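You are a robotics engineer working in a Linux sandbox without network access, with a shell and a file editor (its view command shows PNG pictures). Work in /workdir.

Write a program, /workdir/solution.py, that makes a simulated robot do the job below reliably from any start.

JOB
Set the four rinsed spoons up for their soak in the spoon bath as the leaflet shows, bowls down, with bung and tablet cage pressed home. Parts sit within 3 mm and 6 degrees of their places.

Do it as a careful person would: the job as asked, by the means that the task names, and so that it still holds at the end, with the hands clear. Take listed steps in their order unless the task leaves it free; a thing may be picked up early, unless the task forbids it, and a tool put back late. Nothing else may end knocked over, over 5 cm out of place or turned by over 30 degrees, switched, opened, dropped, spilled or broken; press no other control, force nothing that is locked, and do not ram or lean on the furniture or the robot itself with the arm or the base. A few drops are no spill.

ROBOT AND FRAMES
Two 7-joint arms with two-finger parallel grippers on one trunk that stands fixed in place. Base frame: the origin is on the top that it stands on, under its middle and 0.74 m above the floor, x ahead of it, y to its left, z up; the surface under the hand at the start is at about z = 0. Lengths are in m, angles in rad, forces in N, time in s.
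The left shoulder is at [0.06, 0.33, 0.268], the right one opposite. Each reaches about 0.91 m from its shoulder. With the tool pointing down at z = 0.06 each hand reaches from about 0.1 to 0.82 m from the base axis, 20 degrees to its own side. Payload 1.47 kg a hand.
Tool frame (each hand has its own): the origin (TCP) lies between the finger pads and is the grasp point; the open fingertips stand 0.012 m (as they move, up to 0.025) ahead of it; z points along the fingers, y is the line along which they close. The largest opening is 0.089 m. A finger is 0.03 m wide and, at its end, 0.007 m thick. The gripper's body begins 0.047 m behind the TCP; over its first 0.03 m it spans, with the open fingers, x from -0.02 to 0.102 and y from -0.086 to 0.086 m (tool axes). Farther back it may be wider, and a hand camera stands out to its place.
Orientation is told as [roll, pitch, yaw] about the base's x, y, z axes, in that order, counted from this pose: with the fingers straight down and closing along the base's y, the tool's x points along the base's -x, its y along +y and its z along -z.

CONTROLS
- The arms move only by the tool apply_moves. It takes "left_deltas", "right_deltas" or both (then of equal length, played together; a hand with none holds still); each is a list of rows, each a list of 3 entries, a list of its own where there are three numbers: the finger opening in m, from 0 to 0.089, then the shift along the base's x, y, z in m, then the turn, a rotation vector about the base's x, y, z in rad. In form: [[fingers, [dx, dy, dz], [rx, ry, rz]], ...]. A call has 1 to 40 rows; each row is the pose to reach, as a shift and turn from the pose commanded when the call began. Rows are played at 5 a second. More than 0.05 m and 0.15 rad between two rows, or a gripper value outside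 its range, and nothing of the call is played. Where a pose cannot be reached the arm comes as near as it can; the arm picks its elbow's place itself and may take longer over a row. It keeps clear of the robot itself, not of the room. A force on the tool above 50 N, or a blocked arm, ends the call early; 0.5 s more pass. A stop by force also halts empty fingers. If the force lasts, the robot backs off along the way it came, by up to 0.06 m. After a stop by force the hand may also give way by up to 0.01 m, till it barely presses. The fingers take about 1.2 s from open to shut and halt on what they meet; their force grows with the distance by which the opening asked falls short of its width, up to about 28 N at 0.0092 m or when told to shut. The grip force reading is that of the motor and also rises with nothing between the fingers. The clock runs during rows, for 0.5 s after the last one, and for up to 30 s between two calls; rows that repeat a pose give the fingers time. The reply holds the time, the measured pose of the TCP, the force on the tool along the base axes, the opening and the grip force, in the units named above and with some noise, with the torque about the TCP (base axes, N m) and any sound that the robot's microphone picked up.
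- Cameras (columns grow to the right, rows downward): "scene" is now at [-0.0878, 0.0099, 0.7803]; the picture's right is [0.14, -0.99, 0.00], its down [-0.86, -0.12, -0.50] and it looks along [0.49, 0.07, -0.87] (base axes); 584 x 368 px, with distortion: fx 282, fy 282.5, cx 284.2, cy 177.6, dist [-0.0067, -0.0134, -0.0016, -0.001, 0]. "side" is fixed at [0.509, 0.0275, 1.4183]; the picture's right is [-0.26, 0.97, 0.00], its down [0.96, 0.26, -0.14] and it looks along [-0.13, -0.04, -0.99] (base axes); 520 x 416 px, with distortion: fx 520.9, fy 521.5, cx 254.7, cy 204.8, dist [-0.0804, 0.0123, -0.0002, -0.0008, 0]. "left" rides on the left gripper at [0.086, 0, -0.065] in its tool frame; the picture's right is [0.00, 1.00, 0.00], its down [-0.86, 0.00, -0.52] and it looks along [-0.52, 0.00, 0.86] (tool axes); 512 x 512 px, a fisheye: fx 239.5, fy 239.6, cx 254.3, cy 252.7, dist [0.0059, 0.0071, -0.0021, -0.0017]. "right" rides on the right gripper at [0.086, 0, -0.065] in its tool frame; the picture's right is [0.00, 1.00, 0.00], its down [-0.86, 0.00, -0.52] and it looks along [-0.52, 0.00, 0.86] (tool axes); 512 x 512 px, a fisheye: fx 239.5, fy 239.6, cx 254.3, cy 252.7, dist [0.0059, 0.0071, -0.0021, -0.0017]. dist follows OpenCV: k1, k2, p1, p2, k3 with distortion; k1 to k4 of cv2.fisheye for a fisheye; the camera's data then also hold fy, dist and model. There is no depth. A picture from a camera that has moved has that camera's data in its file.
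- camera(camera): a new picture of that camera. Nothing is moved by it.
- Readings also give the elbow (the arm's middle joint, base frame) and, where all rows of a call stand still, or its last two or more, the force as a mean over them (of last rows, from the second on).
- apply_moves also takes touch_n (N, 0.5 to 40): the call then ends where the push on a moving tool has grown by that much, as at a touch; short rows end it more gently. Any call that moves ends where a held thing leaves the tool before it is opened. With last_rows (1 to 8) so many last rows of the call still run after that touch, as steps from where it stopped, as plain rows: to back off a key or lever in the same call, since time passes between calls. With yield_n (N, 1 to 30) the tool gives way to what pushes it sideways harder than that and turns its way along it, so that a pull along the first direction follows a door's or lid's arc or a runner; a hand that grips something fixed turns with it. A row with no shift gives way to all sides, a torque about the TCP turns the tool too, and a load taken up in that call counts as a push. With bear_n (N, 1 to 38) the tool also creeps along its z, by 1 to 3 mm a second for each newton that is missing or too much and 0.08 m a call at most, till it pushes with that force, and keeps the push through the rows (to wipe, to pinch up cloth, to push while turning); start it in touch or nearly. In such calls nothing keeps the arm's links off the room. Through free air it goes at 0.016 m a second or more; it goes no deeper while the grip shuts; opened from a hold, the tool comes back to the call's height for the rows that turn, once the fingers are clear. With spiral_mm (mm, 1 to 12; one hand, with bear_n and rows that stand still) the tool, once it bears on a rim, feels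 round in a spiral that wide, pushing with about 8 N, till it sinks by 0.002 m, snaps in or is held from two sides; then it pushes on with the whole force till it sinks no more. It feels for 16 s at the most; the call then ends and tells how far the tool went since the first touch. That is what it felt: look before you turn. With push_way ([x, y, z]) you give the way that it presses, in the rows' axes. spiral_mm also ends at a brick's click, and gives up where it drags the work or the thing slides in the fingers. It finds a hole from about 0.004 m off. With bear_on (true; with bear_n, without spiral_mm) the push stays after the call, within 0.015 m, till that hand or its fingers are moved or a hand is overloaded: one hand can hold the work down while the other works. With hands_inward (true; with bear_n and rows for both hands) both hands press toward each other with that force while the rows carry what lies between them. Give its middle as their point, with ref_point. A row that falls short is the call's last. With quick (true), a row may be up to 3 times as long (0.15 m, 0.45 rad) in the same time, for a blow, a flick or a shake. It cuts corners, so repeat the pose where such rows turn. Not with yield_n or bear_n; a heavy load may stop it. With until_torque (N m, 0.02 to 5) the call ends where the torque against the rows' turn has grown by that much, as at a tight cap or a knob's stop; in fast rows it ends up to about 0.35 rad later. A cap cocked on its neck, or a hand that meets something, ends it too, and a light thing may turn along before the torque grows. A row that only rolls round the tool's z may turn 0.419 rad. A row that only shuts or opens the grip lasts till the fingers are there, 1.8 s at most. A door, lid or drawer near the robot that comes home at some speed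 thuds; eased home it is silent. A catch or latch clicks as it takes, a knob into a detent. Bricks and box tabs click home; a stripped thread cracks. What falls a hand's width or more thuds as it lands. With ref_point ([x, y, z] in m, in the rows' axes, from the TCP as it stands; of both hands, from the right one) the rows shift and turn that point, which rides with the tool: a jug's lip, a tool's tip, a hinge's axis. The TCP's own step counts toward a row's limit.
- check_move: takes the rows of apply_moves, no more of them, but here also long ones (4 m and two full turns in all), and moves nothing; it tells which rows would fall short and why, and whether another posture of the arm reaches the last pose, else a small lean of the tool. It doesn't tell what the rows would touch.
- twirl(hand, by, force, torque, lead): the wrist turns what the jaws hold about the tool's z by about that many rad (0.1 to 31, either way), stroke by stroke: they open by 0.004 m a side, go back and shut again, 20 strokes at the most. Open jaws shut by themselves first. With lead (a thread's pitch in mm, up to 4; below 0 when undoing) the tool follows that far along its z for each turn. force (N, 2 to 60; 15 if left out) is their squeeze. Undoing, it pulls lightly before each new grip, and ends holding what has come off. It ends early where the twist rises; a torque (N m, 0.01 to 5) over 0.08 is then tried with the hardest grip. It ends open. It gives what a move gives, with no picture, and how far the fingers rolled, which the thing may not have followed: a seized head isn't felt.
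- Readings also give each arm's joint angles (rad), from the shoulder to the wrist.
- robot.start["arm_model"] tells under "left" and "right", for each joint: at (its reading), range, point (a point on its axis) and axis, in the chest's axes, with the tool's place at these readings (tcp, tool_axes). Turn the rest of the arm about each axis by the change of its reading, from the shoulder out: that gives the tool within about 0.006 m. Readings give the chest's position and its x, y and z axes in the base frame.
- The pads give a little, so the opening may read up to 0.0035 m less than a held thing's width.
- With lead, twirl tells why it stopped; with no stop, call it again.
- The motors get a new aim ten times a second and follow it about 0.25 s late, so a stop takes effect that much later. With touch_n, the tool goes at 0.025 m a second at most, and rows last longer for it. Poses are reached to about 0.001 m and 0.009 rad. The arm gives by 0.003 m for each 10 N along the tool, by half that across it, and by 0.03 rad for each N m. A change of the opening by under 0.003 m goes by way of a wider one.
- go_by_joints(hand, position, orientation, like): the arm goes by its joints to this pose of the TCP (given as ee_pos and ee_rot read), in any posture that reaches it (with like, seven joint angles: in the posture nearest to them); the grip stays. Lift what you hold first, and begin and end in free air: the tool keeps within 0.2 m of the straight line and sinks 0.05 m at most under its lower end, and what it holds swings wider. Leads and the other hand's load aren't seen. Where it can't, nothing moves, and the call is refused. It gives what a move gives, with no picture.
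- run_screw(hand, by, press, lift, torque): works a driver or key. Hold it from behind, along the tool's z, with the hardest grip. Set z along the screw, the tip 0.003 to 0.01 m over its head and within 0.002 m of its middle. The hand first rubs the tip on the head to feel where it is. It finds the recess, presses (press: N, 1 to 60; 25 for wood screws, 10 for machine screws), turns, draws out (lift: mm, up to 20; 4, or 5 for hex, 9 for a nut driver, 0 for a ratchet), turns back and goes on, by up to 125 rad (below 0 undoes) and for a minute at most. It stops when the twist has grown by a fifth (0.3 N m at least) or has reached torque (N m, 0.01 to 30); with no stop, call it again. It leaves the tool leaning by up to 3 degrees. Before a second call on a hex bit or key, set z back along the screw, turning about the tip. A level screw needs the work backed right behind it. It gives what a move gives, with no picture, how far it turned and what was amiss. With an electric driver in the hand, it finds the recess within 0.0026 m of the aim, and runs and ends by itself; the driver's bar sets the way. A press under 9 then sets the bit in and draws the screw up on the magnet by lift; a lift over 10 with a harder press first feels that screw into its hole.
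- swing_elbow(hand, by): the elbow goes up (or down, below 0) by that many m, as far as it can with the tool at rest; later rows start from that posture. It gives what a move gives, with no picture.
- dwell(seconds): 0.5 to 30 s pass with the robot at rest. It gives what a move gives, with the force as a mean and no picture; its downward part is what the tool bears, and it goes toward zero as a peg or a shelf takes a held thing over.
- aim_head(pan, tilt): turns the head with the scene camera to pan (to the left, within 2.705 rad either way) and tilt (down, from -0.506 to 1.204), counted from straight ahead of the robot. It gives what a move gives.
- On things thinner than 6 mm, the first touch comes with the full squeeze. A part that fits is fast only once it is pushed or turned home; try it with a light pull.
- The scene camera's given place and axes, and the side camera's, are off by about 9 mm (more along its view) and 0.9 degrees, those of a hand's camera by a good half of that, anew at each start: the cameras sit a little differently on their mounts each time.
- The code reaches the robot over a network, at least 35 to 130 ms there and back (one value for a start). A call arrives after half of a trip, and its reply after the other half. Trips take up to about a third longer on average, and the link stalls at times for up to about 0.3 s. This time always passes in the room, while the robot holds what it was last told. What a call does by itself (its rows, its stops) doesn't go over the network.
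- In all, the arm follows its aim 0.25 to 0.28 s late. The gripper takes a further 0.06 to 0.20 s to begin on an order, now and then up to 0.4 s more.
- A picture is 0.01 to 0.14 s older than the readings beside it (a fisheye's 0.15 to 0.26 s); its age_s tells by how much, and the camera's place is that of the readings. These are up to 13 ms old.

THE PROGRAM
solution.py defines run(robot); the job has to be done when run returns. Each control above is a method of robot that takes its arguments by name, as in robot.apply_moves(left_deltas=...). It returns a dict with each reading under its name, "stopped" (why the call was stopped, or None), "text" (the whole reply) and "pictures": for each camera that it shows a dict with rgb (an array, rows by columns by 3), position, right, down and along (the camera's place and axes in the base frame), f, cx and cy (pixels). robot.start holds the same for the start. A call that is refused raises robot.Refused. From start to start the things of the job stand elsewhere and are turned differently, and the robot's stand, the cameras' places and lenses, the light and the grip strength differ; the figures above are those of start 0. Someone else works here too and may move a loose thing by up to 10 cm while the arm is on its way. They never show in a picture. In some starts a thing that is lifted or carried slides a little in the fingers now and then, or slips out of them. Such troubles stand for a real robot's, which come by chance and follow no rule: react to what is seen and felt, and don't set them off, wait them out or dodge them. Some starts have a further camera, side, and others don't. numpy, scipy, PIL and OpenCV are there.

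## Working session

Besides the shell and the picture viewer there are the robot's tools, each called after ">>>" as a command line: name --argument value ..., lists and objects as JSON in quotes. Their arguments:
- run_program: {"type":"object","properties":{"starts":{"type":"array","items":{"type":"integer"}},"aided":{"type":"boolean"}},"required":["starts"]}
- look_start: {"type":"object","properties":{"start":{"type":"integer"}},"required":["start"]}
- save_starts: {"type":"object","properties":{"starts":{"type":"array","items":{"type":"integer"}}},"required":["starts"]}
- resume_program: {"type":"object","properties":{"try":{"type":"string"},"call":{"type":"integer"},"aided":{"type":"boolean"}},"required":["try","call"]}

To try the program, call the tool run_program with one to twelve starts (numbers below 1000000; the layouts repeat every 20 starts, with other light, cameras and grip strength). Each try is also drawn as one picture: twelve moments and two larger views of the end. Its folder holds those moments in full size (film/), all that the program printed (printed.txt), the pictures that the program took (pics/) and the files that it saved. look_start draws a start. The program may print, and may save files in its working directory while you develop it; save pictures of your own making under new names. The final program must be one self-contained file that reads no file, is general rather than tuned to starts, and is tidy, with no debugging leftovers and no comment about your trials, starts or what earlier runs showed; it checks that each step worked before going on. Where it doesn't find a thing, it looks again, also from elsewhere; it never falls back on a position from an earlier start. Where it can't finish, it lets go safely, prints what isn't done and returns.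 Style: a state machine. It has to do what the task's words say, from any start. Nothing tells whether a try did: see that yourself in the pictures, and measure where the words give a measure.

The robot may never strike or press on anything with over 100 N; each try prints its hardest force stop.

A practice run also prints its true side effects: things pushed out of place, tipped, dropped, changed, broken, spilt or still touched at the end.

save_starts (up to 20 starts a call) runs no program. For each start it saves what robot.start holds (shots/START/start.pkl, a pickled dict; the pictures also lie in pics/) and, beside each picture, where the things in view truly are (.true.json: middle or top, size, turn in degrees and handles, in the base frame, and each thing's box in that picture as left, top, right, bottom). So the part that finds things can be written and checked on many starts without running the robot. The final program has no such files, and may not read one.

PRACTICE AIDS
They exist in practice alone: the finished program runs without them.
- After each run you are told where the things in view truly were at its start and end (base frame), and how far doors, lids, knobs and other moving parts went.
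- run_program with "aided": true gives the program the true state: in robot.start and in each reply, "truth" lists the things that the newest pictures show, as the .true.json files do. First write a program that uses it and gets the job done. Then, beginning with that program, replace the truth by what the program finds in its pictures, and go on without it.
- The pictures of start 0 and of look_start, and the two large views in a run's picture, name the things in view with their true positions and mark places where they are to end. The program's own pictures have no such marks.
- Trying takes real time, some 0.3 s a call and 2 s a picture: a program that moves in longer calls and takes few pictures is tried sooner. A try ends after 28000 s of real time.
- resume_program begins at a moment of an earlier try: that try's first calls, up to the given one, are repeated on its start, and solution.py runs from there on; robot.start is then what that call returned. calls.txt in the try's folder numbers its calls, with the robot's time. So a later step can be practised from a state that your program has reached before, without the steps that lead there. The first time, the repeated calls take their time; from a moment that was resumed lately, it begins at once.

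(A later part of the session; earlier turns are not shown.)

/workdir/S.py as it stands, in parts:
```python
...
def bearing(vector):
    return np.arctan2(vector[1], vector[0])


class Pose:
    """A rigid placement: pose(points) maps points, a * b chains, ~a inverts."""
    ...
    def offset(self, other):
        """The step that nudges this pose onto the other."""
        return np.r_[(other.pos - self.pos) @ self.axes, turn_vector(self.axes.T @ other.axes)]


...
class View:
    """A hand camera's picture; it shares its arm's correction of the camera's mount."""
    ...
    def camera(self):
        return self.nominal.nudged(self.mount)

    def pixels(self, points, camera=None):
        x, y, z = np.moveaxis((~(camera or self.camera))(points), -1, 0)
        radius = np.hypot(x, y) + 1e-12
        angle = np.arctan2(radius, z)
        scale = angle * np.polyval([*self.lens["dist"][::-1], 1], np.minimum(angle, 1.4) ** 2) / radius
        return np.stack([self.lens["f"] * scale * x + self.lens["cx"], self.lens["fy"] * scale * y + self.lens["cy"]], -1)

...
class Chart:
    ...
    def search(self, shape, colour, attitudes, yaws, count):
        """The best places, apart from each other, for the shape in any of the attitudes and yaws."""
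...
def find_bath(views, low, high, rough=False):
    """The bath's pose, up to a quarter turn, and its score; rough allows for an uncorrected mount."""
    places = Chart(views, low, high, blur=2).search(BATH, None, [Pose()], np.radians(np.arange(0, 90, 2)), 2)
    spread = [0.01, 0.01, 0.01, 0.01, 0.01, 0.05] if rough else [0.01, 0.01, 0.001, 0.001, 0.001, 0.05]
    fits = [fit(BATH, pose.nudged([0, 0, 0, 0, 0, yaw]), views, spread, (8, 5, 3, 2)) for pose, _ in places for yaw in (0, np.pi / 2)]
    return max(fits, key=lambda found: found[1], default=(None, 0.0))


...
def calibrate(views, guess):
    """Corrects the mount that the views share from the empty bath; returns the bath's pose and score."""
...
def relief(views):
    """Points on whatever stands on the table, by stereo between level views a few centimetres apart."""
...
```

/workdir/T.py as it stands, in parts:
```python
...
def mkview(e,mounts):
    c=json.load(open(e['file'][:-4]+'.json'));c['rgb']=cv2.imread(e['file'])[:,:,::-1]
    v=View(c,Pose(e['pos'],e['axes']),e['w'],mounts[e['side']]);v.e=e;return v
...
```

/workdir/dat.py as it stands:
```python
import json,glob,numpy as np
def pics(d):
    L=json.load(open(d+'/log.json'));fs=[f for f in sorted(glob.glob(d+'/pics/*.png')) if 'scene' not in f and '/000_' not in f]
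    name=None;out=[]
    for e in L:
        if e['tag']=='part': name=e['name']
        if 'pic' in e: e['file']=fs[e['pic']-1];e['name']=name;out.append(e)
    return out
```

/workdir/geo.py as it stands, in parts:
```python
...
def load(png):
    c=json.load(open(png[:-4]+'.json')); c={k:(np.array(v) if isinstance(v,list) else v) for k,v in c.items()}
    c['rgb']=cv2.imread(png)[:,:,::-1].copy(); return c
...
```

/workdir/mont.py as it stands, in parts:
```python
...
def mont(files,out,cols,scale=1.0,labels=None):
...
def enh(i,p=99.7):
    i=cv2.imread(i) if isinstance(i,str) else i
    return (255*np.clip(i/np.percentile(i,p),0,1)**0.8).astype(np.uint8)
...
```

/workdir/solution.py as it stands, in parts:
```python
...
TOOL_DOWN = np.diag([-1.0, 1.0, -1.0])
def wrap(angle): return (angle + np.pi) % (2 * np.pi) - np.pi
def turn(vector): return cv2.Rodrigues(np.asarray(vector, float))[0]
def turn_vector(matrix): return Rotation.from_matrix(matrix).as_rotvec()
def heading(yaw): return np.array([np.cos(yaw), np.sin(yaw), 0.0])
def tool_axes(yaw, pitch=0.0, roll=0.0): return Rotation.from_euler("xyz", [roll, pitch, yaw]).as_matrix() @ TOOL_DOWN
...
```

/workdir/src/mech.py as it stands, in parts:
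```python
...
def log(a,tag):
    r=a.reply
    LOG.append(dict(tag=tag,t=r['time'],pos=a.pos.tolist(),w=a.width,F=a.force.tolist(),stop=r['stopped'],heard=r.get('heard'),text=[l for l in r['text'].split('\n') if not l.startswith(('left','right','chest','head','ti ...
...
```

View /workdir/pics/a.png

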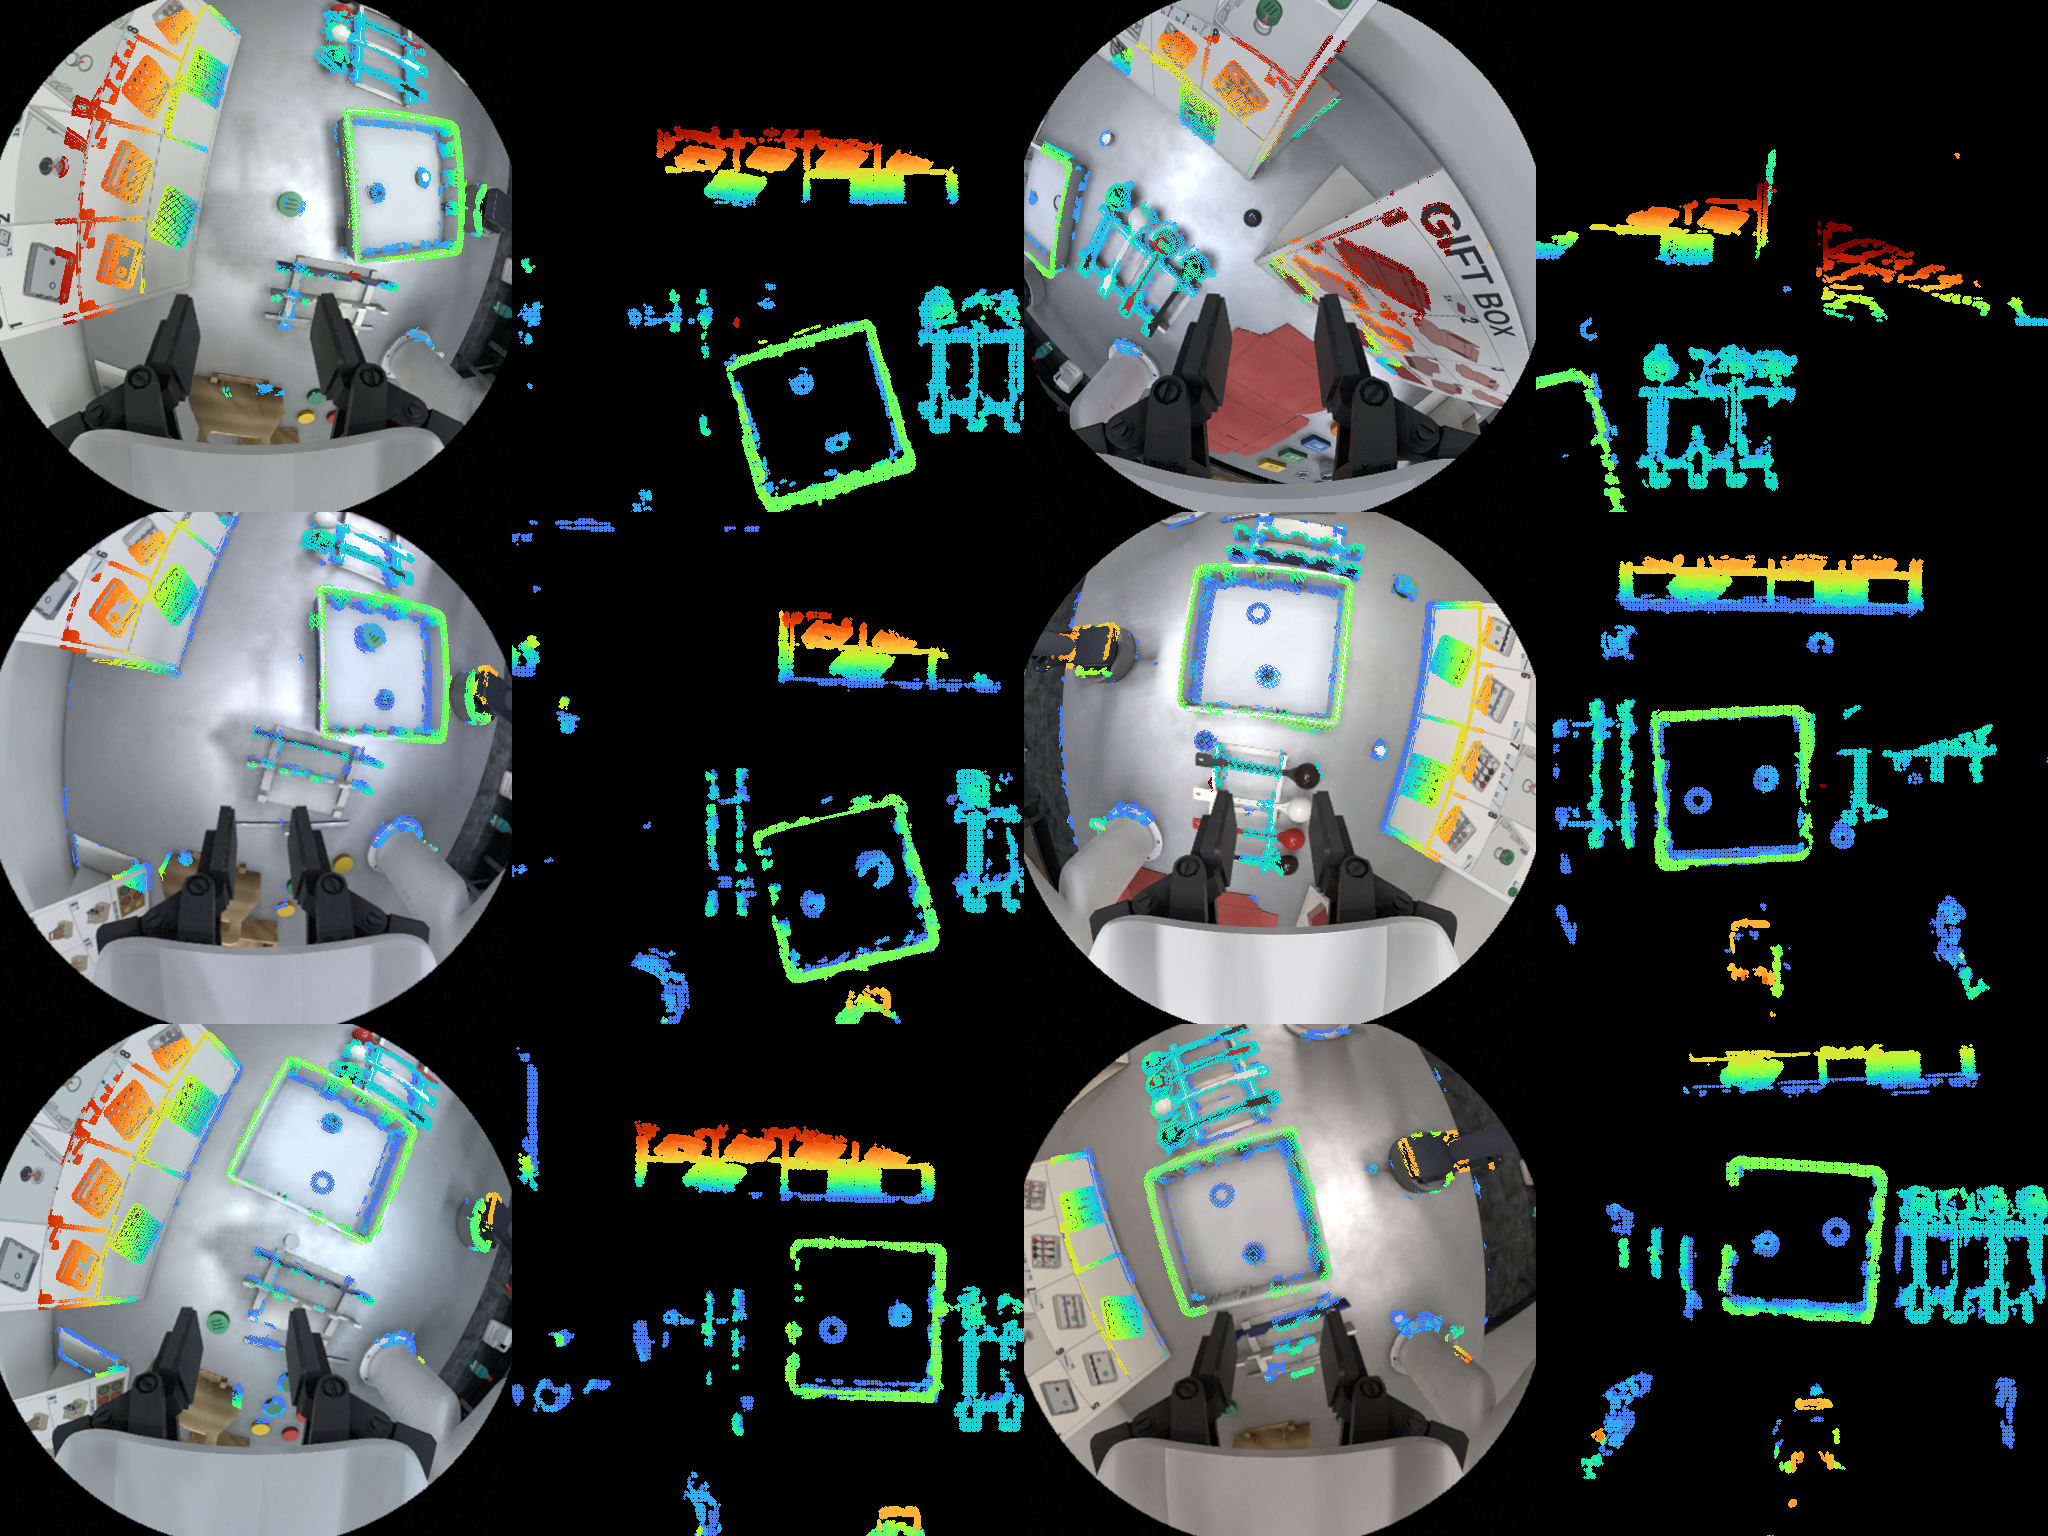

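```bash
cd /workdir && cat > src/d_arm.py <<'E'


# ---------------------------------------------------------------- the arms

WIDE = 0.089


def tool_yaw(axes):
    return np.arctan2(-axes[0, 1], axes[1, 1])


class Arm:
    """One arm: its readings, its kinematics and its ways to move."""

    def __init__(self, robot, side):
        self.robot, self.side = robot, side
        self.model = {key: np.array(value) for key, value in robot.start["arm_model"][side].items()}
        self.chest = Pose(robot.start["chest position"], np.transpose(robot.start["chest axes"]))
        self.shoulder = self.chest(self.model["point"][0])
        self.outward = np.sign(self.shoulder[1])
        self.mount = np.zeros(6)
        self.grip = WIDE
        self.take(robot.start)

    def take(self, reply):
        self.reply = reply
        angles = Rotation.from_euler("xyz", reply[self.side + "_ee_rot"])
        self.tool = Pose(reply[self.side + "_ee_pos"], angles.as_matrix() @ TOOL_DOWN)
        self.width = reply[self.side + "_grip_width"]
        self.joints = np.array(reply[self.side + "_joint angles"])
        self.force = np.array(reply.get(self.side + "_mean force", reply[self.side + "_ft_force"]))
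        return reply

    def forward(self, joints):
        """The tool's pose at these joint angles, and its Jacobian."""
        link, points, axes = self.chest, [], []
        for point, axis, angle in zip(self.model["point"], self.model["axis"], joints - self.model["at"]):
            points.append(link(point))
            axes.append(link.axes @ axis)
            step = turn(axis * angle)
            link = link * Pose(point - step @ point, step)
        tool = link * Pose(self.model["tcp"], self.model["tool_axes"].T)
        return tool, np.vstack([np.cross(axes, tool.pos - points).T, np.transpose(axes)])

    def facing(self, pos):
        """The tool's yaw at which the camera points away from the shoulder."""
        return bearing(pos - self.shoulder) + np.pi

    def twist(self, tool):
        return wrap(tool_yaw(tool.axes) - self.facing(tool.pos))

    def posture(self, goal):
        """How strained the arm is at the goal (infinite if out of reach), and its joint angles there."""
        mirror = -self.model["axis"][0][2]
        low, high = self.model["range"].T + np.array([[0.1], [-0.1]])
        best = (np.inf, None)
        for swivel in (0.0, -0.7, 0.7):
            q = np.array([-mirror * bearing(goal.pos - self.shoulder) - swivel, -0.3, swivel, 2.2, swivel / 2, 1.2, mirror * self.twist(goal)])
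            for _ in range(30):
                tool, jacobian = self.forward(q)
                error = np.r_[goal.pos - tool.pos, cv2.Rodrigues(goal.axes @ tool.axes.T)[0].ravel()]
                weight = np.array([0, 0, 1, 0, 1, 0, 0]) + 400.0 * ((q < low) | (q > high))
                wish = np.where(weight > 1, np.clip(q, low, high), 0) - q
                step = np.linalg.solve(1e6 * jacobian.T @ jacobian + np.diag(weight + 2), 1e6 * jacobian.T @ error + weight * wish)
                q = q + step * min(1.0, 0.4 / np.abs(step).max())
                if np.abs(step).max() < 0.004:
                    break
            if np.linalg.norm(error) < 0.002 and np.maximum(low - q, q - high).max() < 0.06:
                strain = q[2] ** 2 + q[4] ** 2 + 4 * max(0, abs(q[6]) - 2.5) + 4 * max(0, 0.9 - q[3]) + 2 * max(0, q[3] - 2.8)
                best = min(best, (strain, q), key=lambda option: option[0])
                if strain < 0.3:
                    break
        return best

    def path(self, start, goal, step):
        """Poses on a straight line, turning the way round that the wrist can go."""
        spin = self.twist(goal) - self.twist(start) + wrap(self.facing(goal.pos) - self.facing(start.pos))
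        direct = wrap(spin)
        spin = direct if abs(direct) < 0.4 else spin
        lean = turn_vector(turn(-spin * Z) @ goal.axes @ start.axes.T)
        count = int(max(np.linalg.norm(goal.pos - start.pos) / step, (abs(spin) + np.linalg.norm(lean)) / 0.12)) + 1
        return [Pose(start.pos + k * (goal.pos - start.pos), turn(k * spin * Z) @ turn(k * lean) @ start.axes)
                for k in np.arange(1, count + 1) / count]

    def play(self, poses, **options):
        rows = [[float(self.grip), (pose.pos - self.tool.pos).tolist(), turn_vector(pose.axes @ self.tool.axes.T).tolist()] for pose in poses]
        return self.take(self.robot.apply_moves(**{self.side + "_deltas": rows}, **options))

    def move(self, goal, step=0.03, rest=0, **options):
        """Goes straight to the goal; returns whether nothing stopped it."""
        while True:
            poses = self.path(self.tool, goal, step) + [goal] * rest
            if self.play(poses[:24], **options)["stopped"]:
                return False
            if len(poses) <= 24 or np.linalg.norm(self.tool.offset(poses[23])) > 0.08:
                return len(poses) <= 24

    def fingers(self, opening):
        self.grip = opening
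        self.play([self.tool])

    def swing(self, goal):
        """Goes by the joints through free air; returns whether it got there."""
        _, joints = self.posture(goal)
        if joints is None:
            return False
        try:
            self.take(self.robot.go_by_joints(hand=self.side, position=goal.pos.tolist(), like=joints.tolist(),
                                              orientation=Rotation.from_matrix(goal.axes @ TOOL_DOWN).as_euler("xyz").tolist()))
        except self.robot.Refused:
            return False
        return np.linalg.norm(self.tool.pos - goal.pos) < 0.01

    def park(self):
        self.swing(Pose([0.30, 0.50 * self.outward, 0.36], tool_axes(1.9 * self.outward)))

    def look(self):
        self.take(self.robot.dwell(seconds=0.5))
        return View(self.robot.camera(camera=self.side)["pictures"][self.side], self.tool, self.width, self.mount)

    def viewpoint(self, eye, twist, pitch):
        axes = tool_axes(self.facing(eye) + twist * self.outward, pitch)
        return Pose(eye - axes @ CAMERA_PLACE, axes)
E
cat > src/dbg.py <<'E'


import json
LOG = []
_look = Arm.look
def _logged_look(self):
    self.take(self.robot.dwell(seconds=0.5))
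    r = self.robot.camera(camera=self.side)
    LOG.append(dict(tag=TAG[0], pic=1 + sum('pic' in e for e in LOG), side=self.side, t=self.reply['time'], pos=self.tool.pos.tolist(), axes=self.tool.axes.tolist(), w=self.width, truth=r.get('truth', []), mount=self.mount.tolist()))
    return View(r["pictures"][self.side], self.tool, self.width, self.mount)
Arm.look = _logged_look
TAG = ['']
E
cat > src/x1.py <<'E'
def run(robot):
    try: job(robot)
    finally: json.dump(LOG,open('log.json','w'))
def job(robot):
    A=[Arm(robot,s) for s in ('left','right')]
    for a in A: a.park()
    for a in A:
        s=a.outward;V=[]
        for eye,tw,pitch in (([.38,.40,.37],-1.6,.45),([.28,.24,.35],0,.4),([.44,.22,.36],1.6,.45),([.30,.02,.34],-.9,.3)):
            TAG[0]='survey';ok=a.swing(a.viewpoint(np.array(eye)*[1,s,1],tw,pitch));V.append(a.look());p=a.tool
            TAG[0]='side'
            for k in ([.04,0,0],[0,-.04*s,0]): a.move(p+k);a.look()
            if not ok: print('no',eye)
        g=max((find_bath([v],(.1,-.2),(.5,.2),True) for v in V[1:]),key=lambda f:f[1])[0]
        TAG[0]='calib'
        for tw,d,h,pitch in ((-2.14,.07,.20,0),(-.74,.0,.24,.45),(.76,.07,.19,0),(2.06,.02,.22,.3)):
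            ok=a.swing(a.viewpoint(g.pos*[1,1,0]-d*heading(a.facing(g.pos)+tw*s)+h*Z,tw,pitch));V.append(a.look())
            if not ok: print('no',tw)
        p,q=calibrate(V,g);print(p.pos.round(4),round(q,2));LOG.append(dict(tag='cal',side=a.side,mount=a.mount.tolist(),pos=p.pos.tolist(),axes=p.axes.tolist()))
        a.park()
E
cat src/[a-d]_*.py src/dbg.py src/x1.py > solution.py; python3 -c "import solution"
```

```text
(no output)
```

>>> run_program --starts '[4]' --aided true

```text
start 4: the program ran to its end; ended at 121 s after 100 calls; force stops 0; side effects: none; picture: runs/012_start4/film.png
truly, at the start (base frame, m): spoon bath middle [0.208, 0.02, 0.026], turned 17.0 degrees; sterilising tablet middle [0.321, 0.395, 0.007], turned 143.0 degrees; blue comb middle [0.284, 0.18, 0.021], turned 0.0 degrees; white comb middle [0.284, 0.225, 0.021], turned 0.0 degrees; steel weight bar middle [0.284, 0.27, 0.023], turned 0.0 degrees; white dosing spoon middle [0.284, -0.207, 0.034], turned 0.0 degrees; brown dosing spoon middle [0.284, -0.317, 0.034], turned 0.0 degrees; brown dosing spoon middle [0.284, -0.152, 0.034], turned 0.0 degrees; red dosing spoon middle [0.284, -0.262, 0.034], turned 0.0 degrees; drain bung middle [0.488, -0.209, 0.008], turned 79.0 degrees; tablet cage middle [0.384, 0.091, 0.009], turned -88.0 degrees; spoon soak leaflet middle [0.606, 0.036, 0.133], turned -90.0 degrees; handle board middle [0.399, 0.435, 0.089], turned 0.0 degrees; green bottle cap middle [0.236, 0.38, 0.008], turned 90.0 degrees
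truly, at the end (base frame, m): spoon bath middle [0.208, 0.02, 0.026], turned 17.0 degrees; sterilising tablet middle [0.321, 0.395, 0.007], turned 143.0 degrees; blue comb middle [0.284, 0.18, 0.021], turned 0.0 degrees; white comb middle [0.284, 0.225, 0.021], turned 0.0 degrees; steel weight bar middle [0.284, 0.27, 0.023], turned 0.0 degrees; white dosing spoon middle [0.284, -0.207, 0.034], turned 0.0 degrees; brown dosing spoon middle [0.284, -0.317, 0.034], turned 0.0 degrees; brown dosing spoon middle [0.284, -0.152, 0.034], turned 0.0 degrees; red dosing spoon middle [0.284, -0.262, 0.034], turned 0.0 degrees; drain bung middle [0.488, -0.209, 0.008], turned 79.0 degrees; tablet cage middle [0.384, 0.091, 0.009], turned -88.0 degrees; handle board middle [0.399, 0.435, 0.089], turned 0.0 degrees; short divider middle [0.399, 0.515, 0.037], turned 0.0 degrees; short divider middle [0.399, 0.475, 0.037], turned 0.0 degrees; yellow bottle cap middle [0.236, 0.52, 0.008], turned 90.0 degrees; gift box leaflet middle [0.513, -0.59, 0.133], turned -90.0 degrees
truly, parts that move: red gift box left lid wing turns from 90 (shut) to 0 (open) degrees: 0 at the start, 0 to 0 on the way, 0 at the end; red gift box lid turns from 90 (shut) to 0 (open) degrees: -0 at the start, -0 to -0 on the way, -0 at the end; red gift box lid flap turns from 90 (shut) to 0 (open) degrees: 0 at the start, 0 to 0 on the way, 0 at the end; red gift box left back ear turns from 90 (shut) to 0 (open) degrees: 0 at the start, 0 to 0 on the way, 0 at the end
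[ 0.2067  0.0191 -0.0011] 0.75
[0.2085 0.0189 0.0015] 0.74
```

```bash
cd /workdir && cp -r runs/012_start4 data/ && cat > t_st.py <<'E'
from T import *
ims=[]
for d in sys.argv[1:]:
    P=pics(d);L=json.load(open(d+'/log.json'));M={e['side']:np.array(e['mount']) for e in L if e['tag']=='cal'}
    top=np.zeros((560,960,3),np.uint8);A=[];own=[]
    for i,e in enumerate(P):
        if e['tag']=='survey':
            V=[mkview(e,M) for e in P[i:i+3]];pts=relief([V[1],V[0],V[2]]);A.append(pts)
            if len(sys.argv)==2:
                im=enh(V[1].rgb[:,:,::-1]).copy();px=V[1].pixels(pts).round().astype(int)
                im[px[:,1],px[:,0]]=cv2.applyColorMap((np.clip(pts[:,2]/.2,0,1)**.6*255).astype(np.uint8)[:,None],cv2.COLORMAP_TURBO)[:,0];own.append(im)
    pts=np.concatenate(A);pickle.dump(A,open(d+'/pts.pkl','wb'))
    col=cv2.applyColorMap((np.clip(pts[:,2]/.2,0,1)**.6*255).astype(np.uint8)[:,None],cv2.COLORMAP_TURBO)[:,0]
    for k in np.argsort(pts[:,2]): cv2.circle(top,(int(480-pts[k,1]*700),int(530-pts[k,0]*700)),1,col[k].tolist(),-1)
    ims.append(top)
    if own: mont(own,'pics/b.png',4)
mont(ims,'pics/a.png',min(2,len(ims)))
E
python3 t_st.py data/012_start4
```

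```text
(no output)
```

View /workdir/pics/a.png

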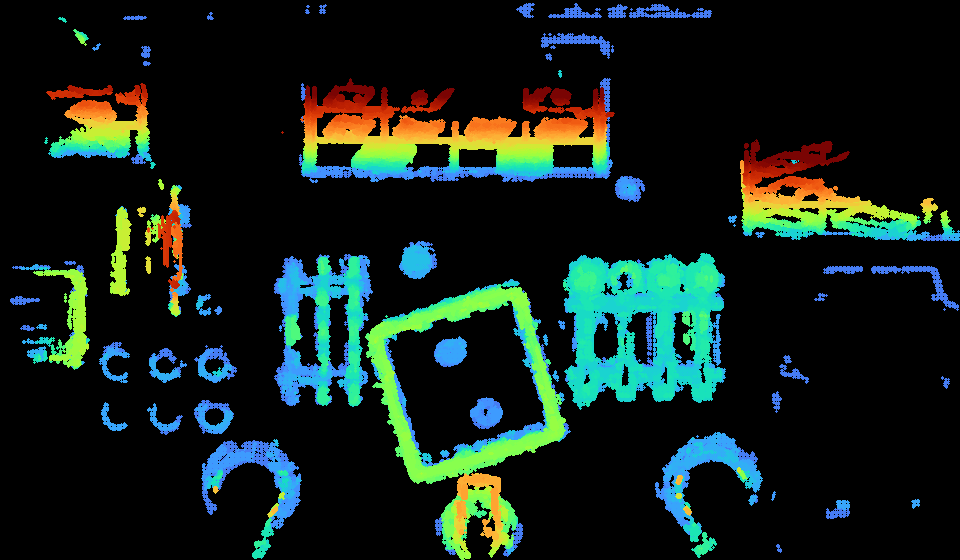

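View /workdir/pics/b.png

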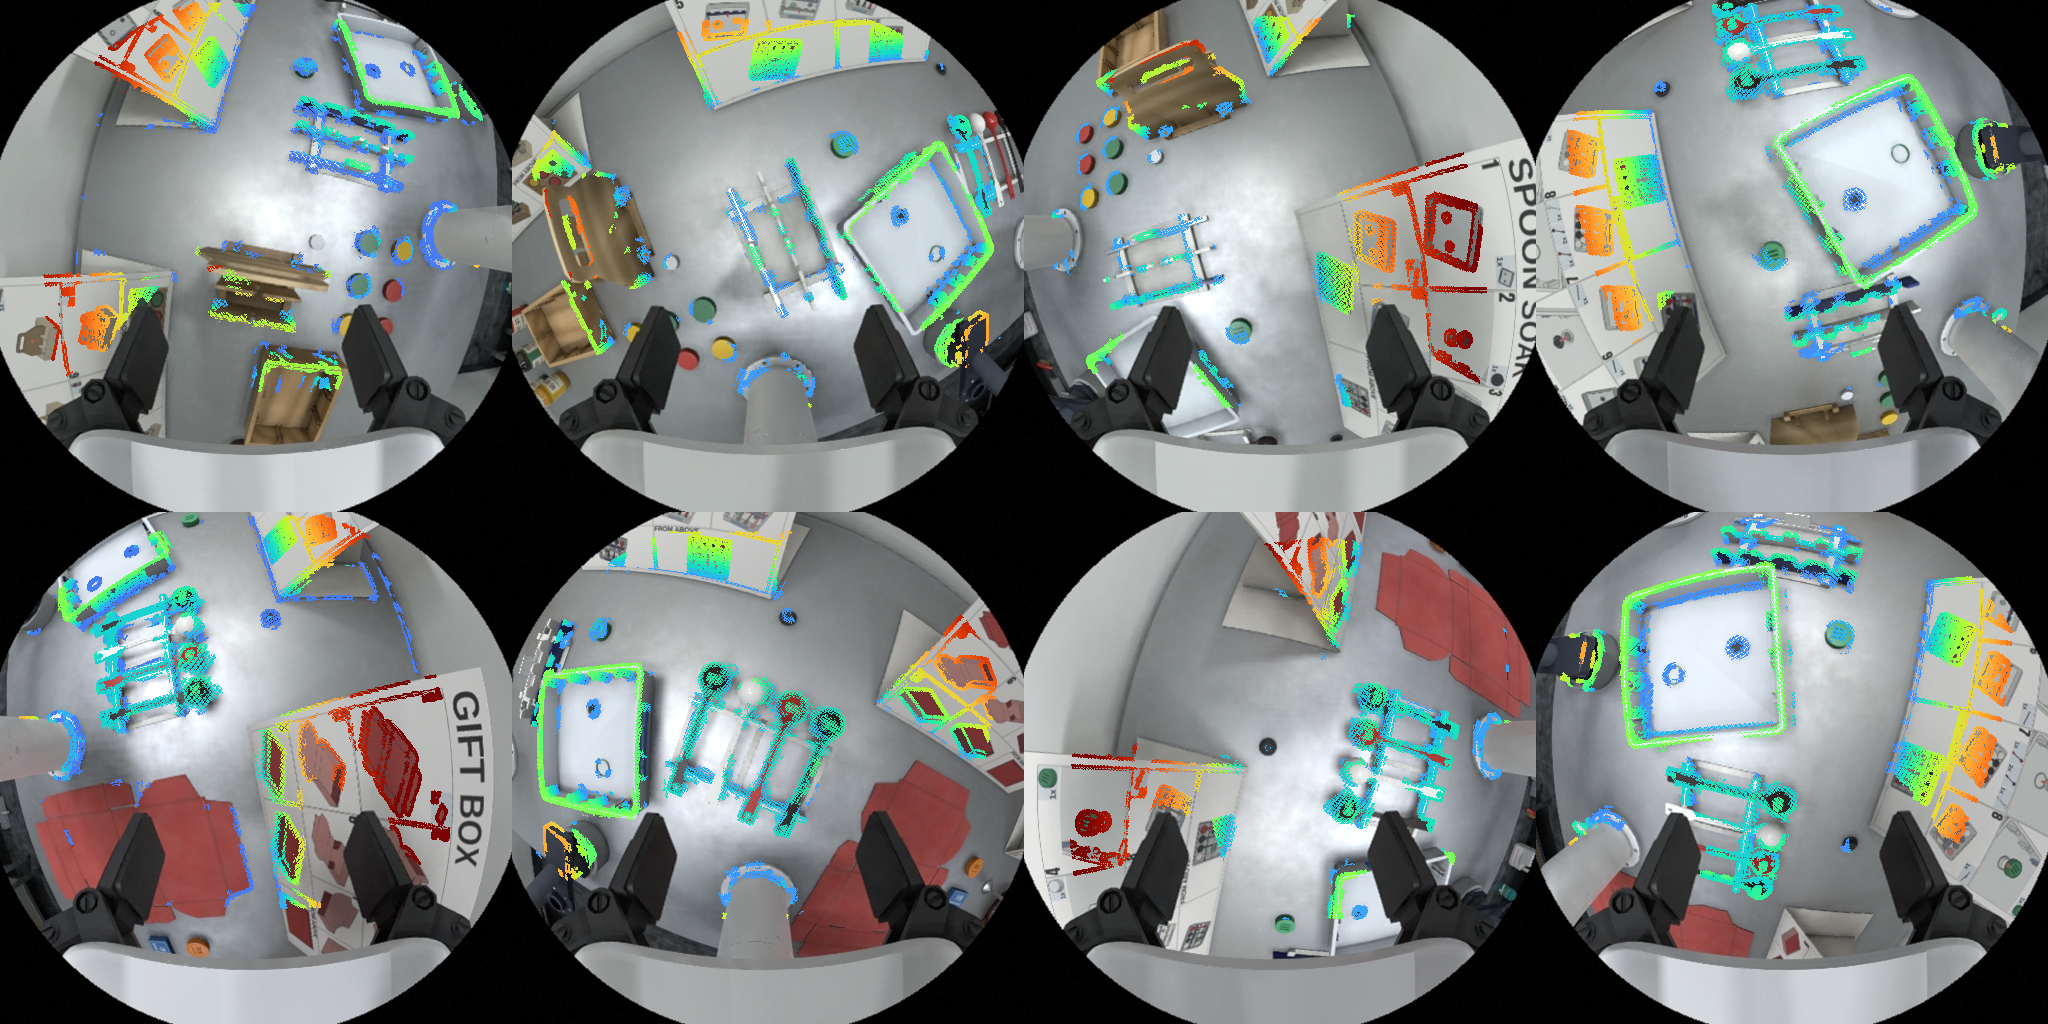

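```bash
cd /workdir && cat > src/x2.py <<'E'
def run(robot):
    try: job(robot)
    finally: json.dump(LOG,open('log.json','w'))
def job(robot):
    A=[Arm(robot,s) for s in ('left','right')]
    for a in A: a.park()
    for a in A:
        a.grip=.05
        for pos in ([.098,.247,.03],[.137,.207,.03],[.12,0.06,.05]):
            for yaw in np.arange(8)*np.pi/4:
                for pitch in (0,.35,-.35,-.7):
                    g=Pose(pos,tool_axes(yaw,pitch));c,q=a.posture(g)
                    if q is None: LOG.append(dict(side=a.side,pos=pos,yaw=yaw,pitch=pitch,c=None));continue
                    rows=[[.05,(p.pos-a.tool.pos).tolist(),turn_vector(p.axes@a.tool.axes.T).tolist()] for p in (g+.15*Z,g)]
                    r=robot.check_move(**{a.side+'_deltas':rows})
                    LOG.append(dict(side=a.side,pos=pos,yaw=yaw,pitch=pitch,c=float(c),q=q.tolist(),r={k:str(v) for k,v in r.items()}))
E
cat src/[a-d]_*.py src/dbg.py src/x2.py > solution.py; python3 -c "import solution"
```

```text
(no output)
```

>>> run_program --starts '[10]' --aided true

```text
start 10: the program ran to its end; ended at 27 s after 144 calls; force stops 0; side effects: none; picture: runs/013_start10/film.png
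truly, at the start (base frame, m): spoon bath middle [0.304, 0.014, 0.026], turned 86.0 degrees; sterilising tablet middle [0.098, 0.247, 0.007], turned -16.0 degrees; blue comb middle [0.284, 0.18, 0.021], turned 0.0 degrees; white comb middle [0.284, 0.225, 0.021], turned 0.0 degrees; steel weight bar middle [0.284, 0.27, 0.023], turned 0.0 degrees; white dosing spoon middle [0.284, -0.207, 0.034], turned 0.0 degrees; brown dosing spoon middle [0.284, -0.317, 0.034], turned 0.0 degrees; brown dosing spoon middle [0.284, -0.152, 0.034], turned 0.0 degrees; red dosing spoon middle [0.284, -0.262, 0.034], turned 0.0 degrees; drain bung middle [0.486, -0.283, 0.008], turned 88.0 degrees; tablet cage middle [0.457, 0.338, 0.009], turned 115.0 degrees; handle board middle [0.399, 0.435, 0.089], turned 0.0 degrees; short divider middle [0.399, 0.475, 0.037], turned 0.0 degrees; spoon soak leaflet middle [0.619, -0.011, 0.133], turned -87.0 degrees; green bottle cap middle [0.236, 0.38, 0.008], turned 90.0 degrees; short divider middle [0.399, 0.515, 0.037], turned 0.0 degrees
truly, at the end (base frame, m): spoon bath middle [0.304, 0.014, 0.026], turned 86.0 degrees; sterilising tablet middle [0.098, 0.247, 0.007], turned -16.0 degrees; blue comb middle [0.284, 0.18, 0.021], turned 0.0 degrees; white comb middle [0.284, 0.225, 0.021], turned 0.0 degrees; steel weight bar middle [0.284, 0.27, 0.023], turned 0.0 degrees; white dosing spoon middle [0.284, -0.207, 0.034], turned 0.0 degrees; brown dosing spoon middle [0.284, -0.317, 0.034], turned 0.0 degrees; brown dosing spoon middle [0.284, -0.152, 0.034], turned 0.0 degrees; red dosing spoon middle [0.284, -0.262, 0.034], turned 0.0 degrees; drain bung middle [0.486, -0.283, 0.008], turned 88.0 degrees; tablet cage middle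 [0.457, 0.338, 0.009], turned 115.0 degrees; handle board middle [0.399, 0.435, 0.089], turned 0.0 degrees; short divider middle [0.399, 0.515, 0.037], turned 0.0 degrees; short divider middle [0.399, 0.475, 0.037], turned 0.0 degrees; yellow bottle cap middle [0.236, 0.52, 0.008], turned 90.0 degrees; gift box leaflet middle [0.513, -0.59, 0.133], turned -90.0 degrees
```

```bash
cd /workdir && cp runs/013_start10/log.json data/check.json && python3 - <<'E'
import json,re,collections,numpy as np
L=json.load(open('data/check.json'))
R=[e for e in L if e['c'] is not None]
print(R[0]['r'].keys())
C=collections.Counter(re.sub(r'-?\d+\.?\d*','#',e['r']['text']) for e in R)
for k,v in C.most_common(8): print(v,k[:600])
print(R[0]['r'])
E
```

```text
dict_keys(['stopped', 'text', 'left hand would fall short', 'truth', 'pictures'])
64 every row is in reach
26 right hand would fall short: row #, # (row #: the arm would meet the other arm; short by # m and # rad; no clear posture reaches the last pose from here)
18 right hand would fall short: row #, # (row #: the arm would meet the other arm; short by # m and # rad; no clear posture reaches the last pose from here; it does with the tool turned by [#, #, #] rad about the base axes)
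8 right hand would fall short: row #, # (row #: the arm would meet the other arm; short by # m and # rad; another posture of the arm reaches the last pose)
6 right hand would fall short: row #, # (row #: the arm would meet the robot's body; short by # m and # rad; no clear posture reaches the last pose from here; it does with the tool turned by [#, #, #] rad about the base axes)
3 left hand would fall short: row #, # (row #: the arm would meet the robot's body; short by # m and # rad; no clear posture reaches the last pose from here)
3 left hand would fall short: row #, # (row #: the arm would meet the robot's body; short by # m and # rad; no clear posture reaches the last pose from here; it does with the tool turned by [#, #, #] rad about the base axes)
3 left hand would fall short: row # (row #: the arm would meet the robot's body; short by # m and # rad; no clear posture reaches the last pose from here; it does with the tool turned by [#, #, #] rad about the base axes)
{'stopped': 'None', 'text': "left hand would fall short: row 1, 2 (row 1: the arm would meet the robot's body; short by 0.182 m and 0.628 rad; no clear posture reaches the last pose from here)", 'left hand would fall short': "row 1, 2 (row 1: the arm would meet the robot's body; short by 0.182 m and 0.628 rad; no clear posture reaches the last pose from here)", 'truth': "[{'name': 'spoon bath', 'centre': [0.304, 0.014, 0.026], 'size': [0.21, 0.214, 0.052], 'yaw': 86.0, 'tilt': 0, 'foot_top_z': [0.0, 0.052]}, {'name': 'sterilising tablet', 'centre': [0.098, 0.247, 0.007], 'size': [0.023, 0.023, 0.013], 'yaw': -16.0, 'tilt': 0, 'foot_top_z': [0.0, 0.013]}, {'name': 'blue comb', 'centre': [0.284, 0.18, 0.021], 'size': [0.202, 0.005, 0.034], 'yaw': 0.0, 'tilt': 0, 'foot_top_z': [0.004, 0.038]}, {'name': 'white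 comb', 'centre': [0.284, 0.225, 0.021], 'size': [0.202, 0.005, 0.034], 'yaw': 0.0, 'tilt': 0, 'foot_top_z': [0.004, 0.038]}, {'name': 'steel weight bar', 'centre': [0.284, 0.27, 0.023], 'size': [0.202, 0.008, 0.038], 'yaw': 0.0, 'tilt': 0, 'foot_top_z': [0.004, 0.042]}, {'name': 'white dosing spoon', 'centre': [0.284, -0.207, 0.034], 'size': [0.19, 0.039, 0.022], 'yaw': 0.0, 'tilt': 180, 'foot_top_z': [0.023, 0.045]}, {'name': 'brown dosing spoon', 'centre': [0.284, -0.317, 0.034], 'size': [0.19, 0.039, 0.022], 'yaw': 0.0, 'tilt': 180, 'foot_top_z': [0.023, 0.045]}, {'name': 'brown dosing spoon', 'centre': [0.284, -0.152, 0.034], 'size': [0.19, 0.039, 0.022], 'yaw': 0.0, 'tilt': 180, 'foot_top_z': [0.023, 0.045]}, {'name': 'red dosing spoon', 'centre': [0.284, -0.262, 0.034], 'size': [0.19, 0.039, 0.022], 'yaw': 0.0, 'tilt': 180, 'foot_top_z': [0.023, 0.045]}, {'name': 'drain bung', 'centre': [0.486, -0.283, 0.008], 'size': [0.027, 0.027, 0.017], 'yaw': 88.0, 'tilt': 0, 'foot_top_z': [0.0, 0.017]}, {'name': 'tablet cage', 'centre': [0.457, 0.338, 0.009], 'size': [0.037, 0.037, 0.017], 'yaw': 115.0, 'tilt': 0, 'foot_top_z': [0.0, 0.017]}, {'name': 'handle board', 'centre': [0.399, 0.435, 0.089], 'size': [0.173, 0.005, 0.17], 'yaw': 0.0, 'tilt': 0, 'foot_top_z': [0.004, 0.174]}, {'name': 'short divider', 'centre': [0.399, 0.515, 0.037], 'size': [0.113, 0.005, 0.066], 'yaw': 0.0, 'tilt': 0, 'foot_top_z': [0.004, 0.07]}, {'name': 'short divider', 'centre': [0.399, 0.475, 0.037], 'size': [0.113, 0.005, 0.066], 'yaw': 0.0, 'tilt': 0, 'foot_top_z': [0.004, 0.07]}, {'name': 'yellow bottle cap', 'centre': [0.236, 0.52, 0.008], 'size': [0.038, 0.038, 0.015], 'yaw': 90.0, 'tilt': 0, 'foot_top_z': [0.0, 0.015]}, {'name': 'gift box leaflet', 'centre': [0.513, -0.59, 0.133], 'size':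 [0.42, 0.193, 0.265], 'yaw': -90.0, 'tilt': 0, 'foot_top_z': [0.0, 0.265]}]", 'pictures': '{}'}
```

```bash
cd /workdir && python3 - <<'E'
import json,re,collections,numpy as np
L=json.load(open('data/check.json'))
def code(e):
    if e['c'] is None: return '   -    '
    t=e['r']['text']
    if 'every row' in t: k='OK'
    else:
        k=('A' if 'other arm' in t else 'B' if 'body' in t else 'J')+('p' if 'another posture' in t else 'x')
    rows=re.search(r'short: row ([\d, ]+)',t)
    return '%s%-2s%4.1f'%(k,rows.group(1).replace(', ','').strip() if rows else '',e['c'])
for i in range(0,len(L),32):
    print(L[i]['side'],L[i]['pos'])
    for p in range(4): print('  pitch %5.2f'%L[i+p]['pitch'],' | '.join(code(L[i+4*y+p]) for y in range(8)))
import pickle
m=pickle.load(open('shots/0/start.pkl','rb'))['arm_model']['left']
for k in ('at','range','point','axis'): print(k,np.round(m[k],3).tolist())
print(m['tcp'])
E
```

```text
left [0.098, 0.247, 0.03]
  pitch  0.00    -     |    -     |    -     |    -     |    -     |    -     |    -     |    -    
  pitch  0.35    -     |    -     |    -     |    -     |    -     |    -     |    -     |    -    
  pitch -0.35    -     |    -     |    -     |    -     |    -     |    -     |    -     |    -    
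  pitch -0.70    -     | Bx12 0.8 | Bx12 0.4 | Bx12 0.4 | Bx12 0.7 |    -     |    -     |    -    
left [0.137, 0.207, 0.03]
  pitch  0.00    -     |    -     |    -     |    -     |    -     |    -     |    -     |    -    
  pitch  0.35 OK   3.5 |    -     |    -     |    -     |    -     |    -     | Bp12 2.5 | OK   2.4
  pitch -0.35    -     |    -     | OK   0.7 | OK   0.6 | OK   2.4 |    -     |    -     |    -    
  pitch -0.70    -     | Bp12 0.7 | OK   0.1 | OK   0.0 | OK   0.4 | Bx12 2.5 | Bx12 9.4 |    -    
left [0.12, 0.06, 0.05]
  pitch  0.00 OK   0.3 | OK   0.3 | OK   0.3 | OK   0.3 | OK   0.3 | OK   0.3 | OK   1.9 | OK   0.5
  pitch  0.35 OK   0.3 | OK   1.0 | OK   2.1 | OK   1.5 | OK   0.7 | OK   0.5 | OK   2.6 | OK   1.4
  pitch -0.35 OK   0.7 | Bx2  0.1 | OK   0.0 | OK   0.0 | OK   0.3 | OK   1.0 | Bp2  2.1 | OK   1.5
  pitch -0.70 Bx2  1.0 | Bx2  0.2 | OK   0.0 | OK   0.1 | OK   0.4 | OK   2.0 |    -     | Bp2  4.2
right [0.098, 0.247, 0.03]
  pitch  0.00 Ax12 0.0 | Ax12 0.0 | Ax12 1.9 | Ax12 0.0 | Ax12 0.0 | Ax12 0.0 | Bx12 0.0 | Ax12 0.0
  pitch  0.35 Ax12 0.1 | Ax12 0.3 | Ax12 2.0 | Ax12 0.0 | Ax12 0.1 | Ax12 0.2 | Bx12 0.0 | Ax12 0.2
  pitch -0.35 Ax12 0.1 | Ax12 0.2 | Ap12 1.8 | Ax12 0.2 | Ax12 0.1 | Ax12 0.0 | Ax12 0.0 | Ax12 0.0
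  pitch -0.70 Bx12 0.4 | Ax12 0.8 | Ax12 1.9 | Bx12 0.9 | Ax12 0.4 | Ax12 0.9 |    -     | Ax12 0.1
right [0.137, 0.207, 0.03]
  pitch  0.00 Ax12 0.0 | Ax12 0.0 | Ax12 1.8 | Ax12 0.0 | Ax12 0.0 | Ax12 0.0 | Ax12 0.0 | Ax12 0.0
  pitch  0.35 Ap12 0.1 | Ax12 0.6 | Ax12 1.9 | Ax12 0.1 | Ax12 0.2 | Ap12 0.2 | Bp12 0.0 | Ap12 0.3
  pitch -0.35 Bx12 0.2 | Ap12 0.2 | Ap12 1.7 | Ap12 0.3 | Bp12 0.1 | Bx12 0.0 | Ax12 0.0 | Ax12 0.1
  pitch -0.70 Bx12 0.6 | Ap1  0.8 | OK   1.9 | OK   1.0 | OK   0.3 | Ax12 0.1 | Ax12 0.8 | Ax12 0.1
right [0.12, 0.06, 0.05]
  pitch  0.00 OK   0.0 | OK   0.0 | OK   1.9 | OK   0.0 | OK   0.0 | OK   0.0 | OK   0.0 | OK   0.0
  pitch  0.35 OK   0.3 | OK   1.0 | OK   1.9 | OK   0.3 | OK   0.4 | OK   0.9 | OK   0.6 | OK   0.7
  pitch -0.35 OK   0.4 | Bx2  0.9 | OK   0.6 | OK   0.7 | OK   0.3 | OK   0.0 | OK   0.0 | OK   0.1
  pitch -0.70 Bx12 0.9 | Bx2  3.3 | OK   2.3 | OK   2.0 | OK   0.5 | OK   0.1 | Ax12 0.0 | Ap12 0.2
at [1.29, -0.535, -1.034, 2.129, -0.468, 1.334, -2.698]
range [[-3.054, 3.054], [-2.025, 2.059], [-3.054, 3.054], [-0.052, 3.159], [-3.054, 3.054], [-1.658, 3.107], [-3.054, 3.054]]
point [[0.06, 0.33, 0.0], [0.06, 0.33, 0.0], [0.019, 0.474, 0.252], [0.068, 0.464, 0.266], [0.399, 0.346, 0.253], [0.399, 0.346, 0.253], [0.468, 0.313, 0.156]]
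axis [[0.0, 0.0, -1.0], [0.961, 0.277, 0.0], [0.141, -0.49, -0.86], [0.287, 0.852, -0.438], [-0.878, 0.416, 0.234], [0.429, 0.904, 0.001], [-0.0, -0.0, 1.0]]
[0.4677, 0.3133, 0.0061]
```

```bash
cd /workdir && cat > src/x2.py <<'E'
def run(robot):
    try: job(robot)
    finally: json.dump(LOG,open('log.json','w'))
def job(robot):
    A=[Arm(robot,s) for s in ('left','right')]
    for a in A: a.park()
    for a in A:
        a.swing(Pose([.3,.2*a.outward,.25],tool_axes(np.pi)))
        a.fingers(.04)
        for pos in ([.098,.247,.028],):
            for yaw in np.arange(16)*np.pi/8:
                for pitch in (.5,-.55,-.7,-.85,-1.0,-1.15,-1.3):
                    g=Pose(pos,tool_axes(yaw,pitch));c,q=a.posture(g)
                    rows=[[.04,(p.pos-a.tool.pos).tolist(),turn_vector(p.axes@a.tool.axes.T).tolist()] for p in (g+-.1*g.axes[:,2],g)]
                    if not 0<yaw<4.4 and pitch<0 or pitch>0 and .8<yaw<3.8: r={'text':''}
                    else: r=robot.check_move(**{a.side+'_deltas':rows})
                    LOG.append(dict(side=a.side,pos=pos,yaw=yaw,pitch=pitch,c=min(99,float(c)),r={'text':r['text']}))
        a.park()
E
cat src/[a-d]_*.py src/dbg.py src/x2.py > solution.py; python3 -c "import solution"
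```

```text
(no output)
```

>>> run_program --starts '[10]' --aided true

```text
start 10: the program ran to its end; ended at 47 s after 158 calls; force stops 0; side effects: none; picture: runs/014_start10/film.png
truly, at the start (base frame, m): spoon bath middle [0.304, 0.014, 0.026], turned 86.0 degrees; sterilising tablet middle [0.098, 0.247, 0.007], turned -16.0 degrees; blue comb middle [0.284, 0.18, 0.021], turned 0.0 degrees; white comb middle [0.284, 0.225, 0.021], turned 0.0 degrees; steel weight bar middle [0.284, 0.27, 0.023], turned 0.0 degrees; white dosing spoon middle [0.284, -0.207, 0.034], turned 0.0 degrees; brown dosing spoon middle [0.284, -0.317, 0.034], turned 0.0 degrees; brown dosing spoon middle [0.284, -0.152, 0.034], turned 0.0 degrees; red dosing spoon middle [0.284, -0.262, 0.034], turned 0.0 degrees; drain bung middle [0.486, -0.283, 0.008], turned 88.0 degrees; tablet cage middle [0.457, 0.338, 0.009], turned 115.0 degrees; handle board middle [0.399, 0.435, 0.089], turned 0.0 degrees; short divider middle [0.399, 0.475, 0.037], turned 0.0 degrees; spoon soak leaflet middle [0.619, -0.011, 0.133], turned -87.0 degrees; green bottle cap middle [0.236, 0.38, 0.008], turned 90.0 degrees; short divider middle [0.399, 0.515, 0.037], turned 0.0 degrees
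truly, at the end (base frame, m): spoon bath middle [0.304, 0.014, 0.026], turned 86.0 degrees; sterilising tablet middle [0.098, 0.247, 0.007], turned -16.0 degrees; blue comb middle [0.284, 0.18, 0.021], turned 0.0 degrees; white comb middle [0.284, 0.225, 0.021], turned 0.0 degrees; steel weight bar middle [0.284, 0.27, 0.023], turned 0.0 degrees; white dosing spoon middle [0.284, -0.207, 0.034], turned 0.0 degrees; brown dosing spoon middle [0.284, -0.317, 0.034], turned 0.0 degrees; brown dosing spoon middle [0.284, -0.152, 0.034], turned 0.0 degrees; red dosing spoon middle [0.284, -0.262, 0.034], turned 0.0 degrees; drain bung middle [0.486, -0.283, 0.008], turned 88.0 degrees; tablet cage middle [0.457, 0.338, 0.009], turned 115.0 degrees; handle board middle [0.399, 0.435, 0.089], turned 0.0 degrees; short divider middle [0.399, 0.515, 0.037], turned 0.0 degrees; short divider middle [0.399, 0.475, 0.037], turned 0.0 degrees; yellow bottle cap middle [0.236, 0.52, 0.008], turned 90.0 degrees; gift box leaflet middle [0.513, -0.59, 0.133], turned -90.0 degrees
truly, parts that move: red gift box left lid wing turns from 90 (shut) to 0 (open) degrees: 0 at the start, 0 to 0 on the way, 0 at the end
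```

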